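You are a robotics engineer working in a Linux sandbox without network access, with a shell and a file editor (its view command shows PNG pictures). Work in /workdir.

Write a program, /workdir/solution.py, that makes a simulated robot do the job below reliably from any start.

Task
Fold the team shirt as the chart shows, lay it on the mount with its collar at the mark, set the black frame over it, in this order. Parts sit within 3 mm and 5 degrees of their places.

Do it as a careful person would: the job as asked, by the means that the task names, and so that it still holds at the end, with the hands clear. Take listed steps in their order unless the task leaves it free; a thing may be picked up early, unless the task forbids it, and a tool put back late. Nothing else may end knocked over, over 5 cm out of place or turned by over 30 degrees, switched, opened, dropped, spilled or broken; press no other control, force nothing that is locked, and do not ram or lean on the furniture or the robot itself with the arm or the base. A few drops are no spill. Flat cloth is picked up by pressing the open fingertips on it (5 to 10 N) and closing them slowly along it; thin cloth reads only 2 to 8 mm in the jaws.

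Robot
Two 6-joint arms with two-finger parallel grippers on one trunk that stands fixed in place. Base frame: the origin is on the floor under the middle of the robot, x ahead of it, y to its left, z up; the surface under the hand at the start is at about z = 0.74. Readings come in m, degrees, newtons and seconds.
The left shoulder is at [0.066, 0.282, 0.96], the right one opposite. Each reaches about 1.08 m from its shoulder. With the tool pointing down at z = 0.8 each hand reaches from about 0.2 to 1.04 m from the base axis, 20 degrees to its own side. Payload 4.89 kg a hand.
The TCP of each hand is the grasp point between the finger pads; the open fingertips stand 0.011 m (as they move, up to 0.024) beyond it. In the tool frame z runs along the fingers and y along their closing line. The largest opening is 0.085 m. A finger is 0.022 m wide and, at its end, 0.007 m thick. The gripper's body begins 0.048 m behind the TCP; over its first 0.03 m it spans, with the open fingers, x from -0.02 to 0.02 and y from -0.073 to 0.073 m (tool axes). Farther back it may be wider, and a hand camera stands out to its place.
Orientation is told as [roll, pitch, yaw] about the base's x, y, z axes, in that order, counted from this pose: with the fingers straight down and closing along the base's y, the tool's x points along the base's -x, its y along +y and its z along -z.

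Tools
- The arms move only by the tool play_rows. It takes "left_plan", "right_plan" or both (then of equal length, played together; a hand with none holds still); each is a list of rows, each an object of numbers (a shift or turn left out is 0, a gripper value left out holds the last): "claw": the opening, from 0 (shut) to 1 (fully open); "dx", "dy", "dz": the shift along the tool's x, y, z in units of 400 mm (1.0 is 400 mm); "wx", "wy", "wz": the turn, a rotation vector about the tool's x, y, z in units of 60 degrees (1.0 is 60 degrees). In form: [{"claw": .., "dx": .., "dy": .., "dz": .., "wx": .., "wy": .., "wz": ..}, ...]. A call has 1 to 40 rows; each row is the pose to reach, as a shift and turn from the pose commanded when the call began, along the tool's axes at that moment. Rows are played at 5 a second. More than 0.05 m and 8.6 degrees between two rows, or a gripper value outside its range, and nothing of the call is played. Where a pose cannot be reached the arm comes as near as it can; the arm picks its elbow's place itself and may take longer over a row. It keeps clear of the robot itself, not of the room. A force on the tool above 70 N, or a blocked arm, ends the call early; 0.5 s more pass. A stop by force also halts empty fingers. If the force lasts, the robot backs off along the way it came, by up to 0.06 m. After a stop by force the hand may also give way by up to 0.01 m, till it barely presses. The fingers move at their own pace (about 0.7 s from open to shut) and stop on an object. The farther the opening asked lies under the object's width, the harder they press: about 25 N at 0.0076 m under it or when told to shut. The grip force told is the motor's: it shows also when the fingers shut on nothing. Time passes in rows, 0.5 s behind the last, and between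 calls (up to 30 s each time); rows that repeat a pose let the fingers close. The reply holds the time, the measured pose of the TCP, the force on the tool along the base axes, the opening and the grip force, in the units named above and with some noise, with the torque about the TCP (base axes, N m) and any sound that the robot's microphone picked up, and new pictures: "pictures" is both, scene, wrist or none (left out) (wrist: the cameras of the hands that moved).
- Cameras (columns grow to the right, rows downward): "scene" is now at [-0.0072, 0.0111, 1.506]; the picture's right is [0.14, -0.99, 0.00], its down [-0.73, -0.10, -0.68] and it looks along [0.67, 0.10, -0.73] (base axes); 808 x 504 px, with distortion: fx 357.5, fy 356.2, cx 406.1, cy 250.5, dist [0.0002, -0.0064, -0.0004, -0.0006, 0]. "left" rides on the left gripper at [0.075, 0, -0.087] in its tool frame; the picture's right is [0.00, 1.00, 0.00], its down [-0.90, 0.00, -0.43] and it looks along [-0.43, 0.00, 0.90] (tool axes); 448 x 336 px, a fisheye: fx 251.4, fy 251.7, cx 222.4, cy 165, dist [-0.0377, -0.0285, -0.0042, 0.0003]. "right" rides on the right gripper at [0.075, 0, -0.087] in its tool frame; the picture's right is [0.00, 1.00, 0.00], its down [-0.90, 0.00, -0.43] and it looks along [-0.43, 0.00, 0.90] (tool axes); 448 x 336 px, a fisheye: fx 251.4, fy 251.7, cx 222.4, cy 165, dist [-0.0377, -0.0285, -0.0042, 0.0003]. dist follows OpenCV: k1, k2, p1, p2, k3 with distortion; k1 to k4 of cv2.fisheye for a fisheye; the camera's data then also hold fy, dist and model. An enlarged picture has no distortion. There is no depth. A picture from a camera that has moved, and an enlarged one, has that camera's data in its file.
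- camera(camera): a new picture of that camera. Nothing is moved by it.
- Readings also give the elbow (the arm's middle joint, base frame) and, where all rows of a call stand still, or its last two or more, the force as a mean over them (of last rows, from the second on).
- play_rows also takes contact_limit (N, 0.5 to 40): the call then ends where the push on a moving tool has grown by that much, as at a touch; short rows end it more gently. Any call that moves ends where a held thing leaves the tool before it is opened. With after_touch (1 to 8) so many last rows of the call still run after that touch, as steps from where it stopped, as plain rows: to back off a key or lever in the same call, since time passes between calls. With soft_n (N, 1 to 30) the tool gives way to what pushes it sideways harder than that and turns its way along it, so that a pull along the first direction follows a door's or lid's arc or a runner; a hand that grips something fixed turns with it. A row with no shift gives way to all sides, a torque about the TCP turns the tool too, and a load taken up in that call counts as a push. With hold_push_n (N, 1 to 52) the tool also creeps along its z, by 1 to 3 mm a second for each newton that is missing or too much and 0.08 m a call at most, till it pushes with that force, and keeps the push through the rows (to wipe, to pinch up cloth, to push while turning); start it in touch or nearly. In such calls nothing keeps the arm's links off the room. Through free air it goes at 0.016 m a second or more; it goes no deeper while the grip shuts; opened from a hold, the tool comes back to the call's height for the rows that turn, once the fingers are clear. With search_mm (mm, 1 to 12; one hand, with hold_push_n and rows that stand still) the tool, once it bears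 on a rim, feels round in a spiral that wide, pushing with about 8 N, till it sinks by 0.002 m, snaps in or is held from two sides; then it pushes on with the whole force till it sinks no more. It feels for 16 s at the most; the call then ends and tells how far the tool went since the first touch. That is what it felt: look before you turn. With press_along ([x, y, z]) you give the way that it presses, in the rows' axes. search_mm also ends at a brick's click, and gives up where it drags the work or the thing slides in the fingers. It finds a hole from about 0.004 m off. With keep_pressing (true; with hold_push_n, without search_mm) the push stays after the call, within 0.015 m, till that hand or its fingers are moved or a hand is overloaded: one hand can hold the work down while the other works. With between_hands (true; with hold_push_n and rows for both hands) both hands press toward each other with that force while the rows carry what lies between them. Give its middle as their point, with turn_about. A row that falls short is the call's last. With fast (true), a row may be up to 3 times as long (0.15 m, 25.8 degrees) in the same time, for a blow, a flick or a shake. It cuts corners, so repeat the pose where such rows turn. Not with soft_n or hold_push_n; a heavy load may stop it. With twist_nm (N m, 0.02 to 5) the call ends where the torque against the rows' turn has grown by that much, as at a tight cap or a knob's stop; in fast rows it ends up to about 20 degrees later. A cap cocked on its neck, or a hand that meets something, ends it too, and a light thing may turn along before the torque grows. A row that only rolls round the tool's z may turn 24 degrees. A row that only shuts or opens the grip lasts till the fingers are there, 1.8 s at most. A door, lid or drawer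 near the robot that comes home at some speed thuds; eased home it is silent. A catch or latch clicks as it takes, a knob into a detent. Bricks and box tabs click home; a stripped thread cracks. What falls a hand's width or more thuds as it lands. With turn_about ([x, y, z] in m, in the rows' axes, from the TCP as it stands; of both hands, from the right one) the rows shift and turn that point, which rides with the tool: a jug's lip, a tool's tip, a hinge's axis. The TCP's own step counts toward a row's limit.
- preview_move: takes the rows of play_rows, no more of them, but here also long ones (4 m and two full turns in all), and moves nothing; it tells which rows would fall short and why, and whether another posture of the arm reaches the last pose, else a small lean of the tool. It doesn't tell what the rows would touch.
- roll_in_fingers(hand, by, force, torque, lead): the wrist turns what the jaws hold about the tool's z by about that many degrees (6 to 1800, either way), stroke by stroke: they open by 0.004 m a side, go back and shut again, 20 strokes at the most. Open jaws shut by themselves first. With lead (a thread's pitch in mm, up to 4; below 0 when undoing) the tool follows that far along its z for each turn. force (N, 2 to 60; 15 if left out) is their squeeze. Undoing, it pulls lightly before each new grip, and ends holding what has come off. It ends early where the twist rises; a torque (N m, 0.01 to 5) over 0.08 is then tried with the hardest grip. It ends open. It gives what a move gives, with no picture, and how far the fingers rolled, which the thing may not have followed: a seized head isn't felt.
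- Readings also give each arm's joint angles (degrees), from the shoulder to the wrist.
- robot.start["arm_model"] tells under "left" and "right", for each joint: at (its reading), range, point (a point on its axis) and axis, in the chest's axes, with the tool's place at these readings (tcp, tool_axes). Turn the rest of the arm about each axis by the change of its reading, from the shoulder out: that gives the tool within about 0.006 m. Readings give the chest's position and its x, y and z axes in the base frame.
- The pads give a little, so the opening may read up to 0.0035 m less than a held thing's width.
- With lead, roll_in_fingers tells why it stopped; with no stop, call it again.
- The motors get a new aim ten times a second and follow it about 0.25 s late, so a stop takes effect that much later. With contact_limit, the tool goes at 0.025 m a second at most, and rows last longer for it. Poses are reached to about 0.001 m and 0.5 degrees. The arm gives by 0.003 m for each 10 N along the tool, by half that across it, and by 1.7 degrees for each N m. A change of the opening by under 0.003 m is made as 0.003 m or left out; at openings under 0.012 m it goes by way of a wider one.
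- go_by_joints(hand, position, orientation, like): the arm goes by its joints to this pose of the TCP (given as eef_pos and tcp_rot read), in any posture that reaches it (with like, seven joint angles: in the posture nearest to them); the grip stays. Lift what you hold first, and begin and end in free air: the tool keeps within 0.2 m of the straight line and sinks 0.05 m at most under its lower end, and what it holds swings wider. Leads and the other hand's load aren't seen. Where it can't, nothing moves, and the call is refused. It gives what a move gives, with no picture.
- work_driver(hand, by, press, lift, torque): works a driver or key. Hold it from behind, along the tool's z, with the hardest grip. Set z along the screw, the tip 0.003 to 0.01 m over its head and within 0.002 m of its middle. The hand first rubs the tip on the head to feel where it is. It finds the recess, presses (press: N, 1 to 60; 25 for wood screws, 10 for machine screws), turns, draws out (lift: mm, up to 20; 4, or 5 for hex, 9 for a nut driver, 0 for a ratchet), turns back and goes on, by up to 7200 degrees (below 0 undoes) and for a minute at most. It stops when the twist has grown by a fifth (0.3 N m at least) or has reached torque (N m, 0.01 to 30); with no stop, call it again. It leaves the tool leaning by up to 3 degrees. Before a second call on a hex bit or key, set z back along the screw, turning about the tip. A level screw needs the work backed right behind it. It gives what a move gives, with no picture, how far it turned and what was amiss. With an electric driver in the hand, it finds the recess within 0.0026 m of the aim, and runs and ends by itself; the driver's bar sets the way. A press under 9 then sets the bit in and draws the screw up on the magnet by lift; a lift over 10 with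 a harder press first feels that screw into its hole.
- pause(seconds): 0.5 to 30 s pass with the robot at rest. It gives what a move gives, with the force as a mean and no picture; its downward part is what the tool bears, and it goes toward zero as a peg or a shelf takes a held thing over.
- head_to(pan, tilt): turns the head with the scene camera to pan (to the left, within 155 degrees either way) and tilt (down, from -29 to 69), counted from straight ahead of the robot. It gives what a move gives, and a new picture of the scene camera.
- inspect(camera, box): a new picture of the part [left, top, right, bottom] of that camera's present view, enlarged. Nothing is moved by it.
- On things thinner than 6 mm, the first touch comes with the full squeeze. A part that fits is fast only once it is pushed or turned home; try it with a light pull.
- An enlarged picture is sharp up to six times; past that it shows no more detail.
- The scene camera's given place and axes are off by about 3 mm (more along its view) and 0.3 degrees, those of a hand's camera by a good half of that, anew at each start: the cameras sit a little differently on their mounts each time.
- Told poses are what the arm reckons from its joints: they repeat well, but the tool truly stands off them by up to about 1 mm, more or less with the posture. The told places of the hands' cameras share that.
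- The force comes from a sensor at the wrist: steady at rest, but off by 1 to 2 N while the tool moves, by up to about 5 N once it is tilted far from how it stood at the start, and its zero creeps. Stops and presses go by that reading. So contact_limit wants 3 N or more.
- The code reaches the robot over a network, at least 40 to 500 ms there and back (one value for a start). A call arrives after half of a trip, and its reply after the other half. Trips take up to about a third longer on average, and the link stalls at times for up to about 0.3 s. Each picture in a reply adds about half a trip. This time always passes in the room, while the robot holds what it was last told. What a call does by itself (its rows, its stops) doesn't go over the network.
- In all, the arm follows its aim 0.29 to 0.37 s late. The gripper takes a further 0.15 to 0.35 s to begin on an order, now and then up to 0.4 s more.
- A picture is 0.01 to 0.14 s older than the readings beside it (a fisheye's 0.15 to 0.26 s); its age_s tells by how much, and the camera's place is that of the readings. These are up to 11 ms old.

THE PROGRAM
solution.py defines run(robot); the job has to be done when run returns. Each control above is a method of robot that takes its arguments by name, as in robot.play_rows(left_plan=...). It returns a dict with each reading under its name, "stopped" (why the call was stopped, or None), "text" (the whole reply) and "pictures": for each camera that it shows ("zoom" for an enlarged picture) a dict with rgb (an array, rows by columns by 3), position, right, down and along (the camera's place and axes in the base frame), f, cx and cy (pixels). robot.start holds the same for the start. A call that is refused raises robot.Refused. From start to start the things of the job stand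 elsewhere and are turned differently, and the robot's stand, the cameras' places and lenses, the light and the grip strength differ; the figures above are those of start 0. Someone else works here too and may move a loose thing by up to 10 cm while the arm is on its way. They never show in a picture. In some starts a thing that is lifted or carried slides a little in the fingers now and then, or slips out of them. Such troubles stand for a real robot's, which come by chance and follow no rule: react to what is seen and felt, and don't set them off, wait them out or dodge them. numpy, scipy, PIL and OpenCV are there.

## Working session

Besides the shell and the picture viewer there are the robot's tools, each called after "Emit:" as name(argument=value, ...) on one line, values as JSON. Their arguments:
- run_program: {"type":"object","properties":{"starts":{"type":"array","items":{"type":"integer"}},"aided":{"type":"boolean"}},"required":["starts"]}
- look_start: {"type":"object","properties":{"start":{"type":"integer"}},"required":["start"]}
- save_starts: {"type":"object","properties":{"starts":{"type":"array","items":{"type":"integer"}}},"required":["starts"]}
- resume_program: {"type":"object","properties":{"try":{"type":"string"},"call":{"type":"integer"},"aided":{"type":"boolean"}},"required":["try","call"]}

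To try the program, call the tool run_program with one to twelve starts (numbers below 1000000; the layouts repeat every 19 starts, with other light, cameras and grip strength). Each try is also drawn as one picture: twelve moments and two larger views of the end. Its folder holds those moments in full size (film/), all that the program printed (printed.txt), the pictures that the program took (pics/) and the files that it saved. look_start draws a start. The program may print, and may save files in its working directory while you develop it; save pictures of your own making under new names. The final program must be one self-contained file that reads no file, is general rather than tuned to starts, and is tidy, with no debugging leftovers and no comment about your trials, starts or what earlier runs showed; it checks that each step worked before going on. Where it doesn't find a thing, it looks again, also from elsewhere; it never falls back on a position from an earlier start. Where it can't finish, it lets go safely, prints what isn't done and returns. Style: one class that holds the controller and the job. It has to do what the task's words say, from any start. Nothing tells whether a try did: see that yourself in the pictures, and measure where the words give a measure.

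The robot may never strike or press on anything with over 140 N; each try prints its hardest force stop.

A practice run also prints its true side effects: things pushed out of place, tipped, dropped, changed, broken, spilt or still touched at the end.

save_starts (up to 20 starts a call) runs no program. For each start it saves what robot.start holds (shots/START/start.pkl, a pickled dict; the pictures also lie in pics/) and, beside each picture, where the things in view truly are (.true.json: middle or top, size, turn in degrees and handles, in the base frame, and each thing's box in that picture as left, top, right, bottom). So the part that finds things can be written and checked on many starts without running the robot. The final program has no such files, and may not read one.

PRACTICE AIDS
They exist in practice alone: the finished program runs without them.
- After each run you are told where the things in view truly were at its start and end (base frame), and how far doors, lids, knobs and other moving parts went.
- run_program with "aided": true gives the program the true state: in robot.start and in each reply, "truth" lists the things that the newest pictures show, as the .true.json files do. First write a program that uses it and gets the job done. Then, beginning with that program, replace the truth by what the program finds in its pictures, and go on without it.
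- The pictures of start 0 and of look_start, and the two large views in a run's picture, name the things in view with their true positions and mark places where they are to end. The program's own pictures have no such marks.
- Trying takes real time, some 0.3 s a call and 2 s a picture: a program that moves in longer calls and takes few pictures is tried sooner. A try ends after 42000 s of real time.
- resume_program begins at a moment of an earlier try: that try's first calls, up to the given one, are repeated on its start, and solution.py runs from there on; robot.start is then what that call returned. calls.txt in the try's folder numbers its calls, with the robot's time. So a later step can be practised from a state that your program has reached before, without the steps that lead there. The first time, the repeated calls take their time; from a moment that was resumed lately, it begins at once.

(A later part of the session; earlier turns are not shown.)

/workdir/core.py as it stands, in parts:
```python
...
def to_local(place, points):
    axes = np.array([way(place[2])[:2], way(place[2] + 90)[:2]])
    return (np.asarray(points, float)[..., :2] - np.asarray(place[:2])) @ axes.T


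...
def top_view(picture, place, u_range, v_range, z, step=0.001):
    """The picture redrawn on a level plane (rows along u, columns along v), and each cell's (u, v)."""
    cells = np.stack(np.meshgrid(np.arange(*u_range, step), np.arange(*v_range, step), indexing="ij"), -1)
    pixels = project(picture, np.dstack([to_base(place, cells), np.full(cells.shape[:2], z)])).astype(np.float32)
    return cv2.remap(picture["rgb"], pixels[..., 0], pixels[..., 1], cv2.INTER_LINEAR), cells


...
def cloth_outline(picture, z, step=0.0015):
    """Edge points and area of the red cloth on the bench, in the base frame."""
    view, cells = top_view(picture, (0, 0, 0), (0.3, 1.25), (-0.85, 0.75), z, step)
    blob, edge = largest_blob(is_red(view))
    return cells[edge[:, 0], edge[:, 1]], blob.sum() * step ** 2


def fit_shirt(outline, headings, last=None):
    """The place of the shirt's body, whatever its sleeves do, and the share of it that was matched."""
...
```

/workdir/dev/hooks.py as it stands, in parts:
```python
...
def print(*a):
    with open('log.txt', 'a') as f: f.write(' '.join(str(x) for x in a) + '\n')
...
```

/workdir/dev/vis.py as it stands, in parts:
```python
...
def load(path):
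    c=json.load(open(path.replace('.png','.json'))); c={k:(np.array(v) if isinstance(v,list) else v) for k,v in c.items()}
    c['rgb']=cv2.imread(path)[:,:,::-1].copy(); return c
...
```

Emit:
run_program(starts=[1037,1038,1039,1040,1041,1042,1043,1044,1056,1057,1060,1026])

```text
start 1037: the program ran to its end; ended at 209 s after 95 calls; force stops 4, the hardest at 93 N; side effects: none; picture: runs/026_start1037/film.png
truly, at the start (base frame, m): red team shirt middle [0.834, -0.197, 0.742], its own corners (two of the hem, then the upper outer ends) [[0.61, -0.02, 0.742], [0.595, -0.352, 0.742], [0.937, -0.454, 0.743], [0.96, 0.05, 0.743]], the middle of its top edge [1.037, -0.206, 0.742], 100% lying open; black box frame middle [0.825, 0.265, 0.78], turned 164.0 degrees
truly, at the end (base frame, m): red team shirt middle [0.712, -0.038, 0.74], its own corners (two of the hem, then the upper outer ends) [[0.982, 0.03, 0.744], [0.862, -0.267, 0.755], [0.541, -0.222, 0.705], [0.656, 0.173, 0.76]], the middle of its top edge [0.567, 0.035, 0.691], 89% lying open; black box frame middle [0.784, 0.315, 0.78], turned 166.0 degrees
No hold on the cloth: an arm did not get to its place.
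Setback: the hands have no hold.
No hold on the cloth: an arm did not get to its place.
Setback: the hands have no hold.
No hold on the cloth: an arm did not get to its place.
Setback: the hands have no hold.
Setback: the hands have no hold.
Setback: the hands have no hold.
Stopped because the hands have no hold. Not done: fold the left side in; fold the right side in; fold the hem up; draw the shirt over the bench's edge; bring the mount within reach; turn the shirt over onto the mount; lay it flat and square on the field; set the frame over it; leave the mount in its place.

start 1038: the program ran to its end; ended at 714 s after 252 calls; force stops 0; side effects: none; picture: runs/026_start1038/film.png
truly, at the start (base frame, m): red team shirt middle [0.823, -0.032, 0.742], its own corners (two of the hem, then the upper outer ends) [[0.573, 0.108, 0.742], [0.611, -0.223, 0.742], [0.965, -0.269, 0.743], [0.908, 0.232, 0.743]], the middle of its top edge [1.024, -0.009, 0.742], 100% lying open; black box frame middle [0.821, 0.475, 0.78], turned -50.0 degrees; shirt mount middle [0.808, -0.428, 0.748], turned -87.0 degrees
truly, at the end (base frame, m): red team shirt middle [0.795, -0.428, 0.768], its own corners (two of the hem, then the upper outer ends) [[0.886, -0.402, 0.768], [0.877, -0.457, 0.764], [0.819, -0.364, 0.766], [0.82, -0.462, 0.769]], the middle of its top edge [0.906, -0.408, 0.758], 26% lying open; black box frame middle [0.807, -0.429, 0.788], turned 94.0 degrees
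truly, parts that move: white mailer left inner wall turns from 90 (shut) to 0 (open) degrees: -0 at the start, -0 to -0 on the way, -0 at the end; white mailer left wall top turns from 90 (shut) to 0 (open) degrees: -0 at the start, -0 to -0 on the way, -0 at the end; white mailer left outer wall turns from 90 (shut) to 0 (open) degrees: 0 at the start, 0 to 0 on the way, 0 at the end; white mailer left back ear turns from 90 (shut) to 0 (open) degrees: 0 at the start, 0 to 0 on the way, 0 at the end; white mailer left front ear turns from 90 (shut) to 0 (open) degrees: 0 at the start, 0 to 0 on the way, 0 at the end; white mailer left lid wing turns from 90 (shut) to 0 (open) degrees: 0 at the start, 0 to 0 on the way, 0 at the end
The folded shirt measures 224 by 187 mm, within the chart's leeway.

start 1039: the program ran to its end; ended at 614 s after 241 calls; force stops 0; side effects: none; picture: runs/026_start1039/film.png
truly, at the start (base frame, m): red team shirt middle [0.692, -0.099, 0.742], its own corners (two of the hem, then the upper outer ends) [[0.446, 0.047, 0.742], [0.475, -0.285, 0.742], [0.828, -0.341, 0.743], [0.784, 0.162, 0.743]], the middle of its top edge [0.894, -0.082, 0.742], 100% lying open; black box frame middle [0.656, 0.374, 0.78], turned 154.0 degrees
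truly, at the end (base frame, m): red team shirt middle [0.641, -0.53, 0.768], its own corners (two of the hem, then the upper outer ends) [[0.741, -0.501, 0.768], [0.741, -0.546, 0.768], [0.667, -0.466, 0.764], [0.66, -0.578, 0.769]], the middle of its top edge [0.749, -0.531, 0.764], 25% lying open; black box frame middle [0.651, -0.529, 0.788], turned -87.0 degrees; shirt mount middle [0.651, -0.528, 0.748], turned -87.0 degrees; brass clip middle [0.647, 0.699, 0.763], turned -88.0 degrees
truly, parts that move: white mailer left inner wall turns from 90 (shut) to 0 (open) degrees: -0 at the start, -0 to -0 on the way, -0 at the end; white mailer left wall top turns from 90 (shut) to 0 (open) degrees: -0 at the start, -0 to -0 on the way, -0 at the end; white mailer left outer wall turns from 90 (shut) to 0 (open) degrees: 0 at the start, 0 to 0 on the way, 0 at the end; white mailer left back ear turns from 90 (shut) to 0 (open) degrees: 0 at the start, 0 to 0 on the way, 0 at the end; white mailer left front ear turns from 90 (shut) to 0 (open) degrees: 0 at the start, 0 to 0 on the way, 0 at the end; white mailer left lid wing turns from 90 (shut) to 0 (open) degrees: 0 at the start, 0 to 0 on the way, 0 at the end
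The folded shirt measures 217 by 180 mm, within the chart's leeway.

start 1040: the program ran to its end; ended at 452 s after 175 calls; force stops 0; side effects: none; picture: runs/026_start1040/film.png
truly, at the start (base frame, m): red team shirt middle [0.776, 0.06, 0.742], its own corners (two of the hem, then the upper outer ends) [[0.52, 0.187, 0.742], [0.574, -0.141, 0.742], [0.93, -0.17, 0.743], [0.848, 0.328, 0.743]], the middle of its top edge [0.976, 0.093, 0.742], 100% lying open; black box frame middle [0.722, 0.523, 0.78], turned 163.0 degrees; shirt mount middle [0.769, -0.373, 0.748], turned -84.0 degrees
truly, at the end (base frame, m): red team shirt middle [0.75, 0.041, 0.747], its own corners (two of the hem, then the upper outer ends) [[0.971, 0.086, 0.755], [0.968, 0.027, 0.758], [0.643, 0.086, 0.764], [0.652, 0.0, 0.75]], the middle of its top edge [0.55, 0.025, 0.742], 51% lying open; black box frame middle [0.722, 0.523, 0.78], turned 163.0 degrees
Setback: the hands have no hold.
Setback: the hands have no hold.
Setback: the hands have no hold.
Setback: the hands have no hold.
Setback: the hands have no hold.
Setback: the hands have no hold.
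Stopped because the hands have no hold. Not done: fold the hem up; draw the shirt over the bench's edge; bring the mount within reach; turn the shirt over onto the mount; lay it flat and square on the field; set the frame over it; leave the mount in its place.

start 1041: the program ran to its end; ended at 718 s after 272 calls; force stops 0; side effects: none; picture: runs/026_start1041/film.png
truly, at the start (base frame, m): red team shirt middle [0.83, 0.134, 0.742], its own corners (two of the hem, then the upper outer ends) [[0.573, 0.259, 0.742], [0.63, -0.07, 0.742], [0.986, -0.096, 0.743], [0.9, 0.402, 0.743]], the middle of its top edge [1.03, 0.168, 0.742], 100% lying open; black box frame middle [0.694, 0.605, 0.78], turned -160.0 degrees; shirt mount middle [0.826, -0.3, 0.748], turned -83.0 degrees
truly, at the end (base frame, m): red team shirt middle [0.811, -0.299, 0.767], its own corners (two of the hem, then the upper outer ends) [[0.903, -0.273, 0.772], [0.905, -0.314, 0.766], [0.829, -0.235, 0.765], [0.837, -0.324, 0.767]], the middle of its top edge [0.919, -0.283, 0.767], 27% lying open; black box frame middle [0.825, -0.298, 0.788], turned -83.0 degrees
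truly, parts that move: white mailer left inner wall turns from 90 (shut) to 0 (open) degrees: -0 at the start, -0 to -0 on the way, -0 at the end; white mailer left wall top turns from 90 (shut) to 0 (open) degrees: -0 at the start, -0 to -0 on the way, -0 at the end; white mailer left outer wall turns from 90 (shut) to 0 (open) degrees: 0 at the start, 0 to 0 on the way, 0 at the end; white mailer left back ear turns from 90 (shut) to 0 (open) degrees: 0 at the start, 0 to 0 on the way, 0 at the end; white mailer left front ear turns from 90 (shut) to 0 (open) degrees: 0 at the start, 0 to 0 on the way, 0 at the end; white mailer left lid wing turns from 90 (shut) to 0 (open) degrees: 0 at the start, 0 to 0 on the way, 0 at the end
The collar's left end falls 11 mm short, and is stroked out.
The folded shirt measures 223 by 183 mm, within the chart's leeway.

start 1042: the program ran to its end; ended at 637 s after 230 calls; force stops 0; side effects: none; picture: runs/026_start1042/film.png
truly, at the start (base frame, m): red team shirt middle [0.746, -0.004, 0.742], its own corners (two of the hem, then the upper outer ends) [[0.512, 0.158, 0.742], [0.518, -0.175, 0.742], [0.866, -0.255, 0.743], [0.856, 0.25, 0.743]], the middle of its top edge [0.949, -0.001, 0.742], 100% lying open; black box frame middle [0.723, 0.458, 0.78], turned 29.0 degrees; shirt mount middle [0.678, -0.433, 0.748], turned -92.0 degrees
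truly, at the end (base frame, m): red team shirt middle [0.668, -0.433, 0.769], its own corners (two of the hem, then the upper outer ends) [[0.768, -0.417, 0.77], [0.773, -0.457, 0.77], [0.693, -0.37, 0.766], [0.671, -0.48, 0.769]], the middle of its top edge [0.76, -0.432, 0.762], 24% lying open; black box frame middle [0.677, -0.431, 0.788], turned 88.0 degrees; shirt mount middle [0.676, -0.431, 0.748], turned -92.0 degrees
truly, parts that move: white mailer left inner wall turns from 90 (shut) to 0 (open) degrees: -0 at the start, -0 to -0 on the way, -0 at the end; white mailer left wall top turns from 90 (shut) to 0 (open) degrees: -0 at the start, -0 to -0 on the way, -0 at the end; white mailer left outer wall turns from 90 (shut) to 0 (open) degrees: 0 at the start, 0 to 0 on the way, 0 at the end; white mailer left back ear turns from 90 (shut) to 0 (open) degrees: 0 at the start, 0 to 0 on the way, 0 at the end; white mailer left lid wing turns from 90 (shut) to 0 (open) degrees: 0 at the start, 0 to 0 on the way, 0 at the end
The folded shirt measures 212 by 175 mm, within the chart's leeway.

start 1043: the program ran to its end; ended at 625 s after 240 calls; force stops 0; side effects: none; picture: runs/026_start1043/film.png
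truly, at the start (base frame, m): red team shirt middle [0.718, -0.051, 0.742], its own corners (two of the hem, then the upper outer ends) [[0.496, 0.128, 0.742], [0.478, -0.204, 0.742], [0.818, -0.309, 0.743], [0.846, 0.195, 0.743]], the middle of its top edge [0.92, -0.062, 0.742], 100% lying open; black box frame middle [0.773, 0.47, 0.78], turned 101.0 degrees; shirt mount middle [0.655, -0.44, 0.748], turned -96.0 degrees
truly, at the end (base frame, m): red team shirt middle [0.644, -0.436, 0.768], its own corners (two of the hem, then the upper outer ends) [[0.738, -0.434, 0.765], [0.744, -0.478, 0.766], [0.672, -0.377, 0.765], [0.646, -0.499, 0.769]], the middle of its top edge [0.74, -0.444, 0.764], 25% lying open; black box frame middle [0.654, -0.439, 0.788], turned 84.0 degrees; shirt mount middle [0.653, -0.438, 0.748], turned -96.0 degrees
truly, parts that move: white mailer left inner wall turns from 90 (shut) to 0 (open) degrees: -0 at the start, -0 to -0 on the way, -0 at the end; white mailer left back ear turns from 90 (shut) to 0 (open) degrees: 0 at the start, 0 to 0 on the way, 0 at the end; white mailer left lid wing turns from 90 (shut) to 0 (open) degrees: 0 at the start, 0 to 0 on the way, 0 at the end
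The folded shirt measures 213 by 181 mm, within the chart's leeway.

start 1044: the program ran to its end; ended at 794 s after 274 calls; force stops 0; side effects: none; picture: runs/026_start1044/film.png
truly, at the start (base frame, m): red team shirt middle [0.748, -0.091, 0.742], its own corners (two of the hem, then the upper outer ends) [[0.512, 0.071, 0.742], [0.52, -0.262, 0.742], [0.868, -0.34, 0.743], [0.856, 0.164, 0.743]], the middle of its top edge [0.95, -0.086, 0.742], 100% lying open; black box frame middle [0.662, 0.394, 0.78], turned -14.0 degrees; shirt mount middle [0.741, -0.499, 0.748], turned -88.0 degrees
truly, at the end (base frame, m): red team shirt middle [0.726, -0.498, 0.768], its own corners (two of the hem, then the upper outer ends) [[0.826, -0.458, 0.766], [0.828, -0.525, 0.767], [0.745, -0.43, 0.766], [0.745, -0.516, 0.768]], the middle of its top edge [0.835, -0.511, 0.766], 27% lying open; black box frame middle [0.738, -0.499, 0.788], turned 92.0 degrees
truly, parts that move: white mailer left inner wall turns from 90 (shut) to 0 (open) degrees: -0 at the start, -0 to -0 on the way, -0 at the end; white mailer left wall top turns from 90 (shut) to 0 (open) degrees: -0 at the start, -0 to -0 on the way, -0 at the end; white mailer left back ear turns from 90 (shut) to 0 (open) degrees: 0 at the start, 0 to 0 on the way, 0 at the end; white mailer left outer wall turns from 90 (shut) to 0 (open) degrees: 0 at the start, 0 to 0 on the way, 0 at the end; white mailer left lid wing turns from 90 (shut) to 0 (open) degrees: 0 at the start, 0 to 0 on the way, 0 at the end
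Setback: the hands missed the frame's walls.
The folded shirt measures 221 by 185 mm, within the chart's leeway.

start 1056: the program ran to its end; ended at 798 s after 285 calls; force stops 0; side effects: none; picture: runs/026_start1056/film.png
truly, at the start (base frame, m): red team shirt middle [0.834, -0.197, 0.742], its own corners (two of the hem, then the upper outer ends) [[0.61, -0.02, 0.742], [0.595, -0.353, 0.742], [0.937, -0.455, 0.743], [0.96, 0.05, 0.743]], the middle of its top edge [1.037, -0.207, 0.742], 100% lying open; black box frame middle [0.825, 0.264, 0.78], turned 164.0 degrees; shirt mount middle [0.737, -0.62, 0.748], turned -96.0 degrees; brass clip middle [0.896, 0.6, 0.763], turned -96.0 degrees
truly, at the end (base frame, m): red team shirt middle [0.719, -0.617, 0.767], its own corners (two of the hem, then the upper outer ends) [[0.822, -0.593, 0.76], [0.816, -0.652, 0.765], [0.748, -0.547, 0.768], [0.729, -0.645, 0.768]], the middle of its top edge [0.832, -0.64, 0.759], 27% lying open; black box frame middle [0.732, -0.619, 0.788], turned -97.0 degrees
truly, parts that move: white mailer left inner wall turns from 90 (shut) to 0 (open) degrees: -0 at the start, -0 to -0 on the way, -0 at the end
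The folded shirt measures 222 by 183 mm, within the chart's leeway.

start 1057: the program ran to its end; ended at 642 s after 247 calls; force stops 0; side effects: none; picture: runs/026_start1057/film.png
truly, at the start (base frame, m): red team shirt middle [0.823, -0.032, 0.742], its own corners (two of the hem, then the upper outer ends) [[0.573, 0.108, 0.742], [0.611, -0.223, 0.742], [0.965, -0.269, 0.743], [0.908, 0.232, 0.743]], the middle of its top edge [1.024, -0.009, 0.742], 100% lying open; black box frame middle [0.821, 0.475, 0.78], turned -50.0 degrees; shirt mount middle [0.808, -0.428, 0.748], turned -87.0 degrees
truly, at the end (base frame, m): red team shirt middle [0.79, -0.427, 0.768], its own corners (two of the hem, then the upper outer ends) [[0.885, -0.385, 0.769], [0.873, -0.448, 0.763], [0.813, -0.359, 0.764], [0.811, -0.448, 0.766]], the middle of its top edge [0.909, -0.428, 0.758], 27% lying open; black box frame middle [0.806, -0.428, 0.788], turned 93.0 degrees
truly, parts that move: white mailer left inner wall turns from 90 (shut) to 0 (open) degrees: -0 at the start, -0 to -0 on the way, -0 at the end; white mailer left wall top turns from 90 (shut) to 0 (open) degrees: -0 at the start, -0 to -0 on the way, -0 at the end; white mailer left outer wall turns from 90 (shut) to 0 (open) degrees: 0 at the start, 0 to 0 on the way, 0 at the end; white mailer left back ear turns from 90 (shut) to 0 (open) degrees: 0 at the start, 0 to 0 on the way, 0 at the end; white mailer left front ear turns from 90 (shut) to 0 (open) degrees: 0 at the start, 0 to 0 on the way, 0 at the end; white mailer left lid wing turns from 90 (shut) to 0 (open) degrees: 0 at the start, 0 to 0 on the way, 0 at the end
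The folded shirt measures 227 by 185 mm, within the chart's leeway.

start 1060: the program ran to its end; ended at 728 s after 257 calls; force stops 0; side effects: none; picture: runs/026_start1060/film.png
truly, at the start (base frame, m): red team shirt middle [0.83, 0.134, 0.742], its own corners (two of the hem, then the upper outer ends) [[0.573, 0.259, 0.742], [0.63, -0.069, 0.742], [0.986, -0.095, 0.743], [0.9, 0.402, 0.743]], the middle of its top edge [1.03, 0.168, 0.742], 100% lying open; black box frame middle [0.694, 0.605, 0.78], turned -160.0 degrees; shirt mount middle [0.826, -0.3, 0.748], turned -83.0 degrees
truly, at the end (base frame, m): red team shirt middle [0.815, -0.298, 0.768], its own corners (two of the hem, then the upper outer ends) [[0.903, -0.256, 0.767], [0.904, -0.315, 0.766], [0.845, -0.239, 0.765], [0.838, -0.331, 0.769]], the middle of its top edge [0.925, -0.282, 0.761], 26% lying open; black box frame middle [0.825, -0.297, 0.788], turned -83.0 degrees
truly, parts that move: white mailer left inner wall turns from 90 (shut) to 0 (open) degrees: -0 at the start, -0 to -0 on the way, -0 at the end; white mailer left wall top turns from 90 (shut) to 0 (open) degrees: -0 at the start, -0 to -0 on the way, -0 at the end; white mailer left outer wall turns from 90 (shut) to 0 (open) degrees: 0 at the start, 0 to 0 on the way, 0 at the end; white mailer left back ear turns from 90 (shut) to 0 (open) degrees: 0 at the start, 0 to 0 on the way, 0 at the end; white mailer left front ear turns from 90 (shut) to 0 (open) degrees: 0 at the start, 0 to 0 on the way, 0 at the end; white mailer left lid wing turns from 90 (shut) to 0 (open) degrees: 0 at the start, 0 to 0 on the way, 0 at the end
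The folded shirt measures 221 by 187 mm, within the chart's leeway.

start 1026: the program ran to its end; ended at 610 s after 244 calls; force stops 0; side effects: none; picture: runs/026_start1026/film.png
truly, at the start (base frame, m): red team shirt middle [0.732, 0.012, 0.742], its own corners (two of the hem, then the upper outer ends) [[0.499, 0.178, 0.742], [0.5, -0.155, 0.742], [0.847, -0.24, 0.743], [0.845, 0.265, 0.743]], the middle of its top edge [0.934, 0.013, 0.742], 100% lying open; black box frame middle [0.742, 0.494, 0.78], turned -162.0 degrees; shirt mount middle [0.656, -0.415, 0.748], turned -93.0 degrees; shirt chart middle [1.016, -0.369, 0.873], turned -91.0 degrees
truly, at the end (base frame, m): red team shirt middle [0.64, -0.412, 0.768], its own corners (two of the hem, then the upper outer ends) [[0.735, -0.385, 0.768], [0.741, -0.443, 0.771], [0.664, -0.347, 0.767], [0.648, -0.444, 0.77]], the middle of its top edge [0.751, -0.421, 0.763], 26% lying open; black box frame middle [0.655, -0.414, 0.788], turned -93.0 degrees; shirt mount middle [0.654, -0.413, 0.748], turned -93.0 degrees
truly, parts that move: white mailer left inner wall turns from 90 (shut) to 0 (open) degrees: -0 at the start, -0 to -0 on the way, -0 at the end; white mailer left wall top turns from 90 (shut) to 0 (open) degrees: -0 at the start, -0 to -0 on the way, -0 at the end; white mailer left outer wall turns from 90 (shut) to 0 (open) degrees: 0 at the start, 0 to 0 on the way, 0 at the end; white mailer left back ear turns from 90 (shut) to 0 (open) degrees: 0 at the start, 0 to 0 on the way, 0 at the end; white mailer left front ear turns from 90 (shut) to 0 (open) degrees: 0 at the start, 0 to 0 on the way, 0 at the end; white mailer left lid wing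 turns from 90 (shut) to 0 (open) degrees: 0 at the start, 0 to 0 on the way, 0 at the end
The folded shirt measures 228 by 186 mm, within the chart's leeway.
```

```bash
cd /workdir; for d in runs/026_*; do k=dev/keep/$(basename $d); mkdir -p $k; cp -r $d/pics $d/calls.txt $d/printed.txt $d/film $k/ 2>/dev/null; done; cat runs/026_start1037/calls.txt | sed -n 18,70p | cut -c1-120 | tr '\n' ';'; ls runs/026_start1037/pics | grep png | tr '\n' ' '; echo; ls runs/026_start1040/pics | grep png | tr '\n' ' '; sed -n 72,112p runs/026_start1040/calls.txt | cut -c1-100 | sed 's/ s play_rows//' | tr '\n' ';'
```

```text
18 37.6 s play_rows;19 39.3 s play_rows;20 42.1 s play_rows;21 43.5 s play_rows;22 46.4 s play_rows;23 47.6 s head_to;24 47.9 s inspect;25 49.3 s play_rows;26 50.5 s head_to;27 51.9 s play_rows;28 53.0 s head_to;29 55.0 s play_rows;30 56.2 s head_to;31 58.8 s play_rows;32 60.0 s head_to;33 60.3 s inspect;34 64.3 s play_rows;35 69.3 s play_rows;36 70.3 s play_rows;37 71.6 s play_rows;38 74.7 s play_rows;39 81.7 s play_rows;40 83.3 s play_rows;41 84.8 s play_rows;42 90.0 s play_rows;43 91.1 s head_to;44 91.3 s inspect;45 92.8 s play_rows;46 94.0 s head_to;47 94.2 s inspect;48 99.1 s play_rows;49 102.5 s play_rows;50 106.5 s play_rows;51 107.8 s play_rows;52 108.9 s head_to;53 109.2 s inspect;54 113.9 s play_rows;55 117.6 s play_rows;56 121.5 s play_rows;57 122.9 s play_rows;58 124.0 s head_to;59 124.3 s inspect;60 126.0 s play_rows;61 131.7 s play_rows;62 136.8 s play_rows;63 138.4 s play_rows;64 139.5 s head_to;65 139.8 s inspect;66 141.5 s play_rows;67 146.7 s play_rows;68 151.9 s play_rows;69 153.4 s play_rows;70 154.5 s head_to;000_left.png 000_right.png 000_scene.png 002_scene.png 003_zoom.png 005_scene.png 007_scene.png 009_scene.png 013_left.png 016_left.png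 028_scene.png 029_zoom.png 031_scene.png 033_scene.png 035_scene.png 037_scene.png 038_zoom.png 042_left.png 042_right.png 052_scene.png 053_zoom.png 055_scene.png 056_zoom.png 063_scene.png 064_zoom.png 070_scene.png 071_zoom.png 077_scene.png 078_zoom.png 084_scene.png 085_zoom.png 091_scene.png 092_zoom.png 095_right.png 103_scene.png 104_zoom.png 107_right.png 
000_left.png 000_right.png 000_scene.png 002_scene.png 003_zoom.png 005_scene.png 007_scene.png 009_scene.png 011_scene.png 012_zoom.png 016_left.png 016_right.png 025_scene.png 026_zoom.png 028_scene.png 029_zoom.png 036_scene.png 037_zoom.png 039_scene.png 040_zoom.png 044_right.png 052_left.png 061_scene.png 062_zoom.png 064_scene.png 065_zoom.png 069_left.png 077_right.png 085_scene.png 086_zoom.png 088_scene.png 089_zoom.png 092_right.png 095_right.png 099_left.png 099_right.png 108_scene.png 109_zoom.png 112_right.png 115_right.png 118_left.png 118_right.png 128_scene.png 129_zoom.png 132_right.png 135_right.png 138_left.png 138_right.png 148_scene.png 149_zoom.png 152_right.png 154_right.png 158_left.png 158_right.png 167_scene.png 168_zoom.png 171_right.png 173_right.png 177_left.png 177_right.png 186_scene.png 187_zoom.png 190_right.png 192_right.png 196_left.png 196_right.png 72 156.9 s inspect;73 158.4;74 159.6 s head_to;75 159.9 s inspect;76 161.5;77 166.8;78 167.8;79 174.3;80 175.3;81 181.7;82 187.7;83 188.7;84 190.0;85 192.6;86 195.0;87 197.4;88 199.0;89 204.1;90 207.8;91 209.0 s head_to;92 209.4 s inspect;93 210.9;94 216.0;95 217.0;96 223.5;97 224.5;98 229.1;99 235.1;100 236.1;101 237.4;102 240.0;103 242.6;104 244.6;105 246.2;106 251.3;107 254.9;108 256.1 s head_to;109 256.4 s inspect;110 258.0;111 263.0;112 263.9;
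```

View /workdir/runs/026_start1037/film.png

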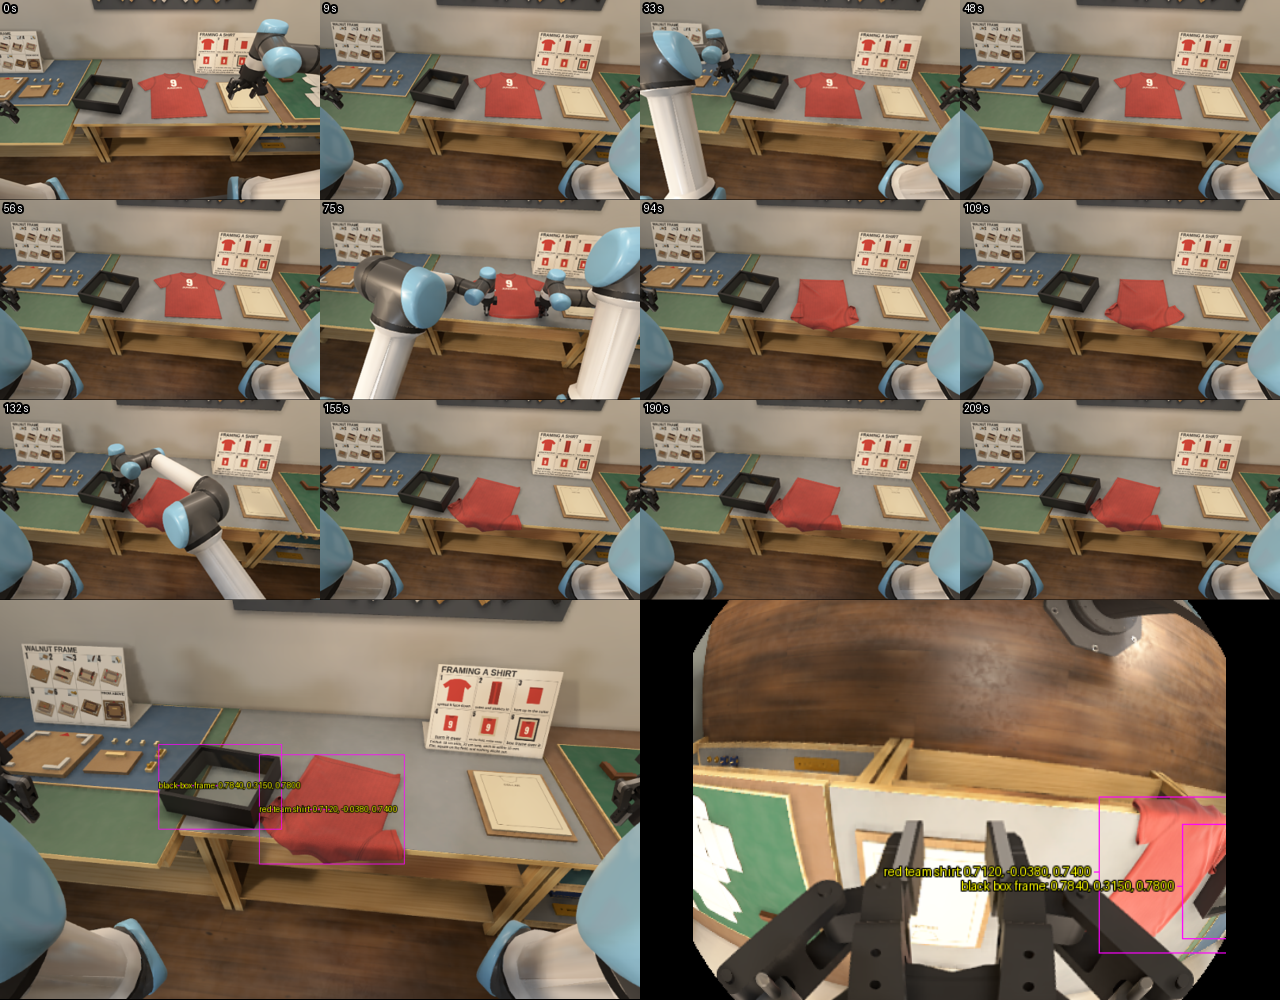

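```bash
cd /workdir && python3 - <<'E'
import sys; sys.path[:0]=['/workdir','/workdir/dev']
from core import *
import vis
ims=[]
for n in ('053','064','071','104'):
    p=vis.load(f'dev/keep/026_start1037/pics/{n}_zoom.png')
    ims.append(top_view(p,(0.75,-.05,0),(-.3,.3),(-.33,.33),.743,.0015)[0][::-1,::-1,::-1][:400,:440])
row=[]
p=vis.load('dev/keep/026_start1040/pics/092_right.png')
row.append(top_view(p,(0.93,.06,6),(-.1,.1),(-.11,.11),.748,.0005)[0][::-1,::-1,::-1][:400,:440])
for n in ('099_left','099_right'):
    row.append(cv2.resize(cv2.imread(f'dev/keep/026_start1040/pics/{n}.png')[:,40:408],(440,400)))
p=vis.load('dev/keep/026_start1040/pics/190_right.png')
row.append(top_view(p,(0.93,.06,6),(-.1,.1),(-.11,.11),.748,.0005)[0][::-1,::-1,::-1][:400,:440])
cv2.imwrite('/tmp/m.png',np.vstack([np.hstack(ims),np.hstack(row)]))
E
ls dev/keep/026_start1040/film | tr '\n' ' '; sed -n 112,175p runs/026_start1040/calls.txt | sed 's/ s play_rows//' | tr '\n' ';'
```

```text
00_0s.png 01_13s.png 02_47s.png 03_69s.png 04_102s.png 05_123s.png 06_157s.png 07_199s.png 08_251s.png 09_328s.png 10_400s.png 11_452s.png 112 263.9;113 270.4;114 271.4;115 277.9;116 284.5;117 286.4;118 287.7;119 290.3;120 292.9;121 295.3;122 296.9;123 301.9;124 305.5;125 306.7 s head_to;126 307.0 s inspect;127 308.5;128 313.7;129 314.7;130 321.2;131 322.2;132 328.4;133 334.5;134 335.4;135 336.8;136 339.4;137 341.9;138 344.5;139 346.1;140 351.1;141 354.4;142 355.6 s head_to;143 356.0 s inspect;144 357.5;145 362.9;146 363.9;147 370.4;148 371.4;149 377.6;150 383.8;151 384.8;152 386.3;153 388.9;154 391.3;155 393.7;156 395.3;157 400.4;158 403.7;159 405.1 s head_to;160 405.4 s inspect;161 406.9;162 412.1;163 413.1;164 419.6;165 420.6;166 426.8;167 432.8;168 433.8;169 435.3;170 437.7;171 440.1;172 442.3;173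 443.9;174 448.9;175 452.3;
```

View /tmp/m.png

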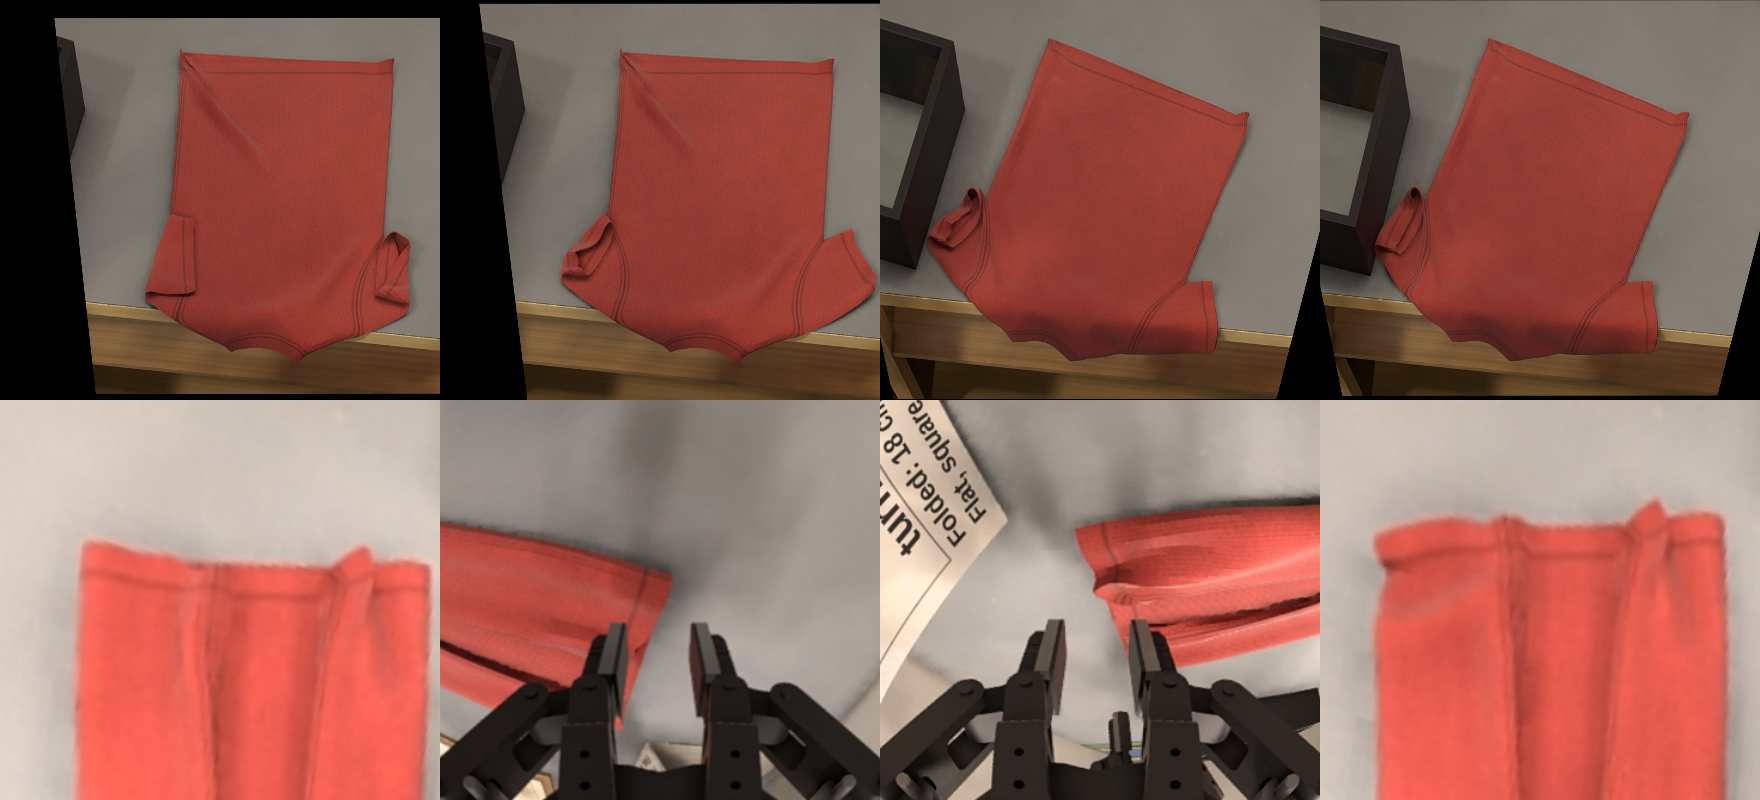

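```bash
cd /workdir && cat > dev/t_slv.py <<'E'
import sys,glob; sys.path[:0]=['/workdir','/workdir/dev']
from core import *
import vis
from multiprocessing import Pool
def g(d):
    fs=sorted(glob.glob(d+'/pics/*.png'))[3:]
    k=next((i for i,f in enumerate(fs) if f.endswith('_right.png') and f.replace('right','left') in fs),None)
    if k is None: return None
    z=[]
    for f in fs[k+1:]:
        if f.endswith('zoom.png'): z.append(f)
        elif not f.endswith('scene.png'): break
    if len(z)<4: return None
    out=[]; ims=[]
    for f in z[1:4]:
        p=vis.load(f); o=cloth_outline(p,.743)[0]; sh,share=fit_shirt(o,[180,170,190]); v=to_local(sh,o)[:,1]
        out.append((int(-1000*v.min()),int(1000*v.max())))
        if not ims: s0=sh
        ims.append(top_view(p,s0,(.17,.5),(-.33,.33),.743,.0022)[0][:150,:300,::-1].copy())
    cv2.putText(ims[0],d.split('/')[-1].replace('_start',' ')+' L%d'%(int(d.split('start')[1])%19),(80,14),0,.5,(255,255,255),1)
    return d,out,np.hstack(ims)
ds=[d for r in sys.argv[1:] for d in sorted(glob.glob(f'/workdir/dev/keep/{int(r):03d}_*'))]
R=[r for r in Pool(8).map(g,ds) if r]
bad=[r for r in R if min(r[1][1])<240]
print(len(R)); [print(r[0][-13:],r[1]) for r in bad]
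ims=[r[2] for r in bad]; ims+=[ims[0]*0]*(len(ims)%2)
cv2.imwrite('/tmp/m.png',np.vstack([np.hstack(ims[i:i+2]) for i in range(0,len(ims),2)]))
E
OMP_NUM_THREADS=1 python3 dev/t_slv.py 14 15 16 17 19 20 21 22 23 24 26; grep -l "no hold" dev/keep/*/log.txt dev/keep/*/printed.txt; python3 - <<'E'
import glob,re
W=[]
for d in sorted(glob.glob('/workdir/dev/keep/02[0124]_*')):
    L=[l for l in open(d+'/log.txt')]
    idx=[i for i,l in enumerate(L) if 'carry<fold_hem' in l]
    if not idx: continue
    r={}
    for l in L[idx[0]-3:idx[0]]:
        if 'press_and_shut' in l:
            for h,z,rot,w,g in re.findall(r'\| ([lr]) \[[^,]*,[^,]*,([^]]*)\] r\[([^]]*)\] F\[[^]]*\] w([\d.]+) g([\d.]+)',l): r[h]=f"{h}{int(float(w)*1e4)}/p{float(rot.split(',')[1]):.0f}/g{float(g):.0f}"
    W.append(d.split('start')[1]+':'+' '.join(r.values()))
print('; '.join(W))
E
```

```text
132
/014_start252 [(175, 216), (201, 258), (247, 259)]
/014_start273 [(178, 216), (209, 257), (249, 257)]
/014_start334 [(176, 218), (207, 258), (244, 258)]
/015_start415 [(186, 204), (216, 249), (257, 249)]
/016_start486 [(183, 209), (217, 252), (254, 252)]
/017_start559 [(181, 216), (224, 259), (243, 259)]
/017_start562 [(177, 213), (193, 253), (249, 253)]
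/017_start574 [(177, 215), (201, 253), (249, 253)]
/019_start695 [(182, 210), (218, 252), (253, 253)]
/019_start699 [(175, 215), (204, 257), (247, 257)]
/019_start730 [(186, 204), (204, 246), (251, 247)]
/019_start736 [(177, 217), (194, 256), (247, 256)]
/020_start752 [(182, 209), (205, 253), (255, 253)]
/020_start760 [(170, 218), (211, 260), (246, 257)]
/021_start873 [(173, 217), (218, 257), (246, 257)]
/022_start904 [(177, 214), (212, 256), (248, 256)]
/022_start921 [(172, 217), (192, 260), (244, 259)]
/022_start936 [(180, 212), (209, 256), (248, 256)]
/023_start973 [(187, 205), (214, 246), (255, 246)]
/023_start979 [(176, 217), (198, 257), (248, 258)]
024_start1024 [(177, 214), (208, 255), (248, 255)]
026_start1026 [(171, 218), (213, 258), (245, 259)]
026_start1037 [(183, 212), (221, 249), (232, 232)]
026_start1056 [(175, 216), (198, 260), (248, 260)]
dev/keep/014_start252/log.txt
dev/keep/014_start273/log.txt
dev/keep/014_start334/log.txt
dev/keep/016_start456/log.txt
dev/keep/016_start467/log.txt
dev/keep/016_start471/log.txt
dev/keep/019_start707/log.txt
dev/keep/024_start1004/log.txt
dev/keep/024_start999/log.txt
dev/keep/023_start980/printed.txt
dev/keep/026_start1037/printed.txt
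dev/keep/026_start1040/printed.txt
745:l30/p0/g28 r22/p-32/g12; 752:l19/p-28/g41 r19/p-21/g41; 754:l23/p-0/g32 r27/p-0/g32; 760:l27/p0/g45 r25/p-0/g44; 768:l25/p0/g38 r28/p-32/g18; 772:l28/p-20/g37 r23/p-28/g37; 780:l20/p-28/g43 r28/p-0/g12; 787:l28/p0/g44 r52/p-32/g5; 794:l32/p-12/g13 r28/p-28/g41; 801:l26/p0/g43 r26/p-0/g42; 809:l28/p-28/g35 r19/p-20/g35; 812:l26/p-4/g28 r26/p-28/g27; 819:l27/p-32/g37 r23/p0/g37; 828:l19/p-32/g44 r30/p-24/g44; 830:l28/p-4/g39 r32/p-0/g39; 845:l28/p-28/g38 r36/p-4/g11; 847:l16/p-32/g31 r23/p-28/g31; 848:l23/p-28/g40 r23/p-32/g40; 862:l28/p-0/g38 r33/p-28/g38; 870:l23/p-20/g23 r41/p-32/g7; 873:l20/p-32/g35 r27/p-8/g35; 875:l23/p-32/g41 r28/p-0/g9; 884:l28/p0/g33 r32/p-28/g12; 891:l33/p-28/g30 r44/p0/g30; 895:l25/p-32/g38 r25/p-8/g15; 904:l31/p-32/g21 r41/p-20/g21; 906:l27/p-8/g44 r23/p-0/g44; 921:l20/p-24/g44 r32/p-12/g43; 924:l23/p-24/g32 r31/p-28/g32; 925:l21/p-4/g43 r28/p-0/g43; 936:l28/p0/g44 r36/p-32/g44; 937:l33/p-0/g31 r36/p-12/g12; 946:l28/p-16/g30 r37/p-28/g30; 954:l23/p-0/g27 r27/p-32/g26; 961:l25/p-28/g34 r25/p-20/g35; 966:l23/p-24/g41 r36/p-0/g17; 1000:l30/p-24/g22 r30/p-32/g22; 1002:l28/p-0/g26 r23/p-28/g26; 1004:l25/p-24/g31 r31/p-4/g30; 1006:l30/p-28/g38 r41/p-12/g38; 1012:l23/p0/g38 r52/p-32/g4; 1016:l32/p-32/g28 r28/p-8/g28; 1019:l23/p-32/g32 r27/p-28/g32; 1020:l22/p-4/g43 r22/p0/g43; 1022:l27/p-0/g41 r32/p-32/g12; 1024:l19/p-24/g45 r47/p-8/g28; 995:l26/p-0/g30 r33/p-32/g30; 999:l23/p-32/g40 r23/p-24/g40
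```

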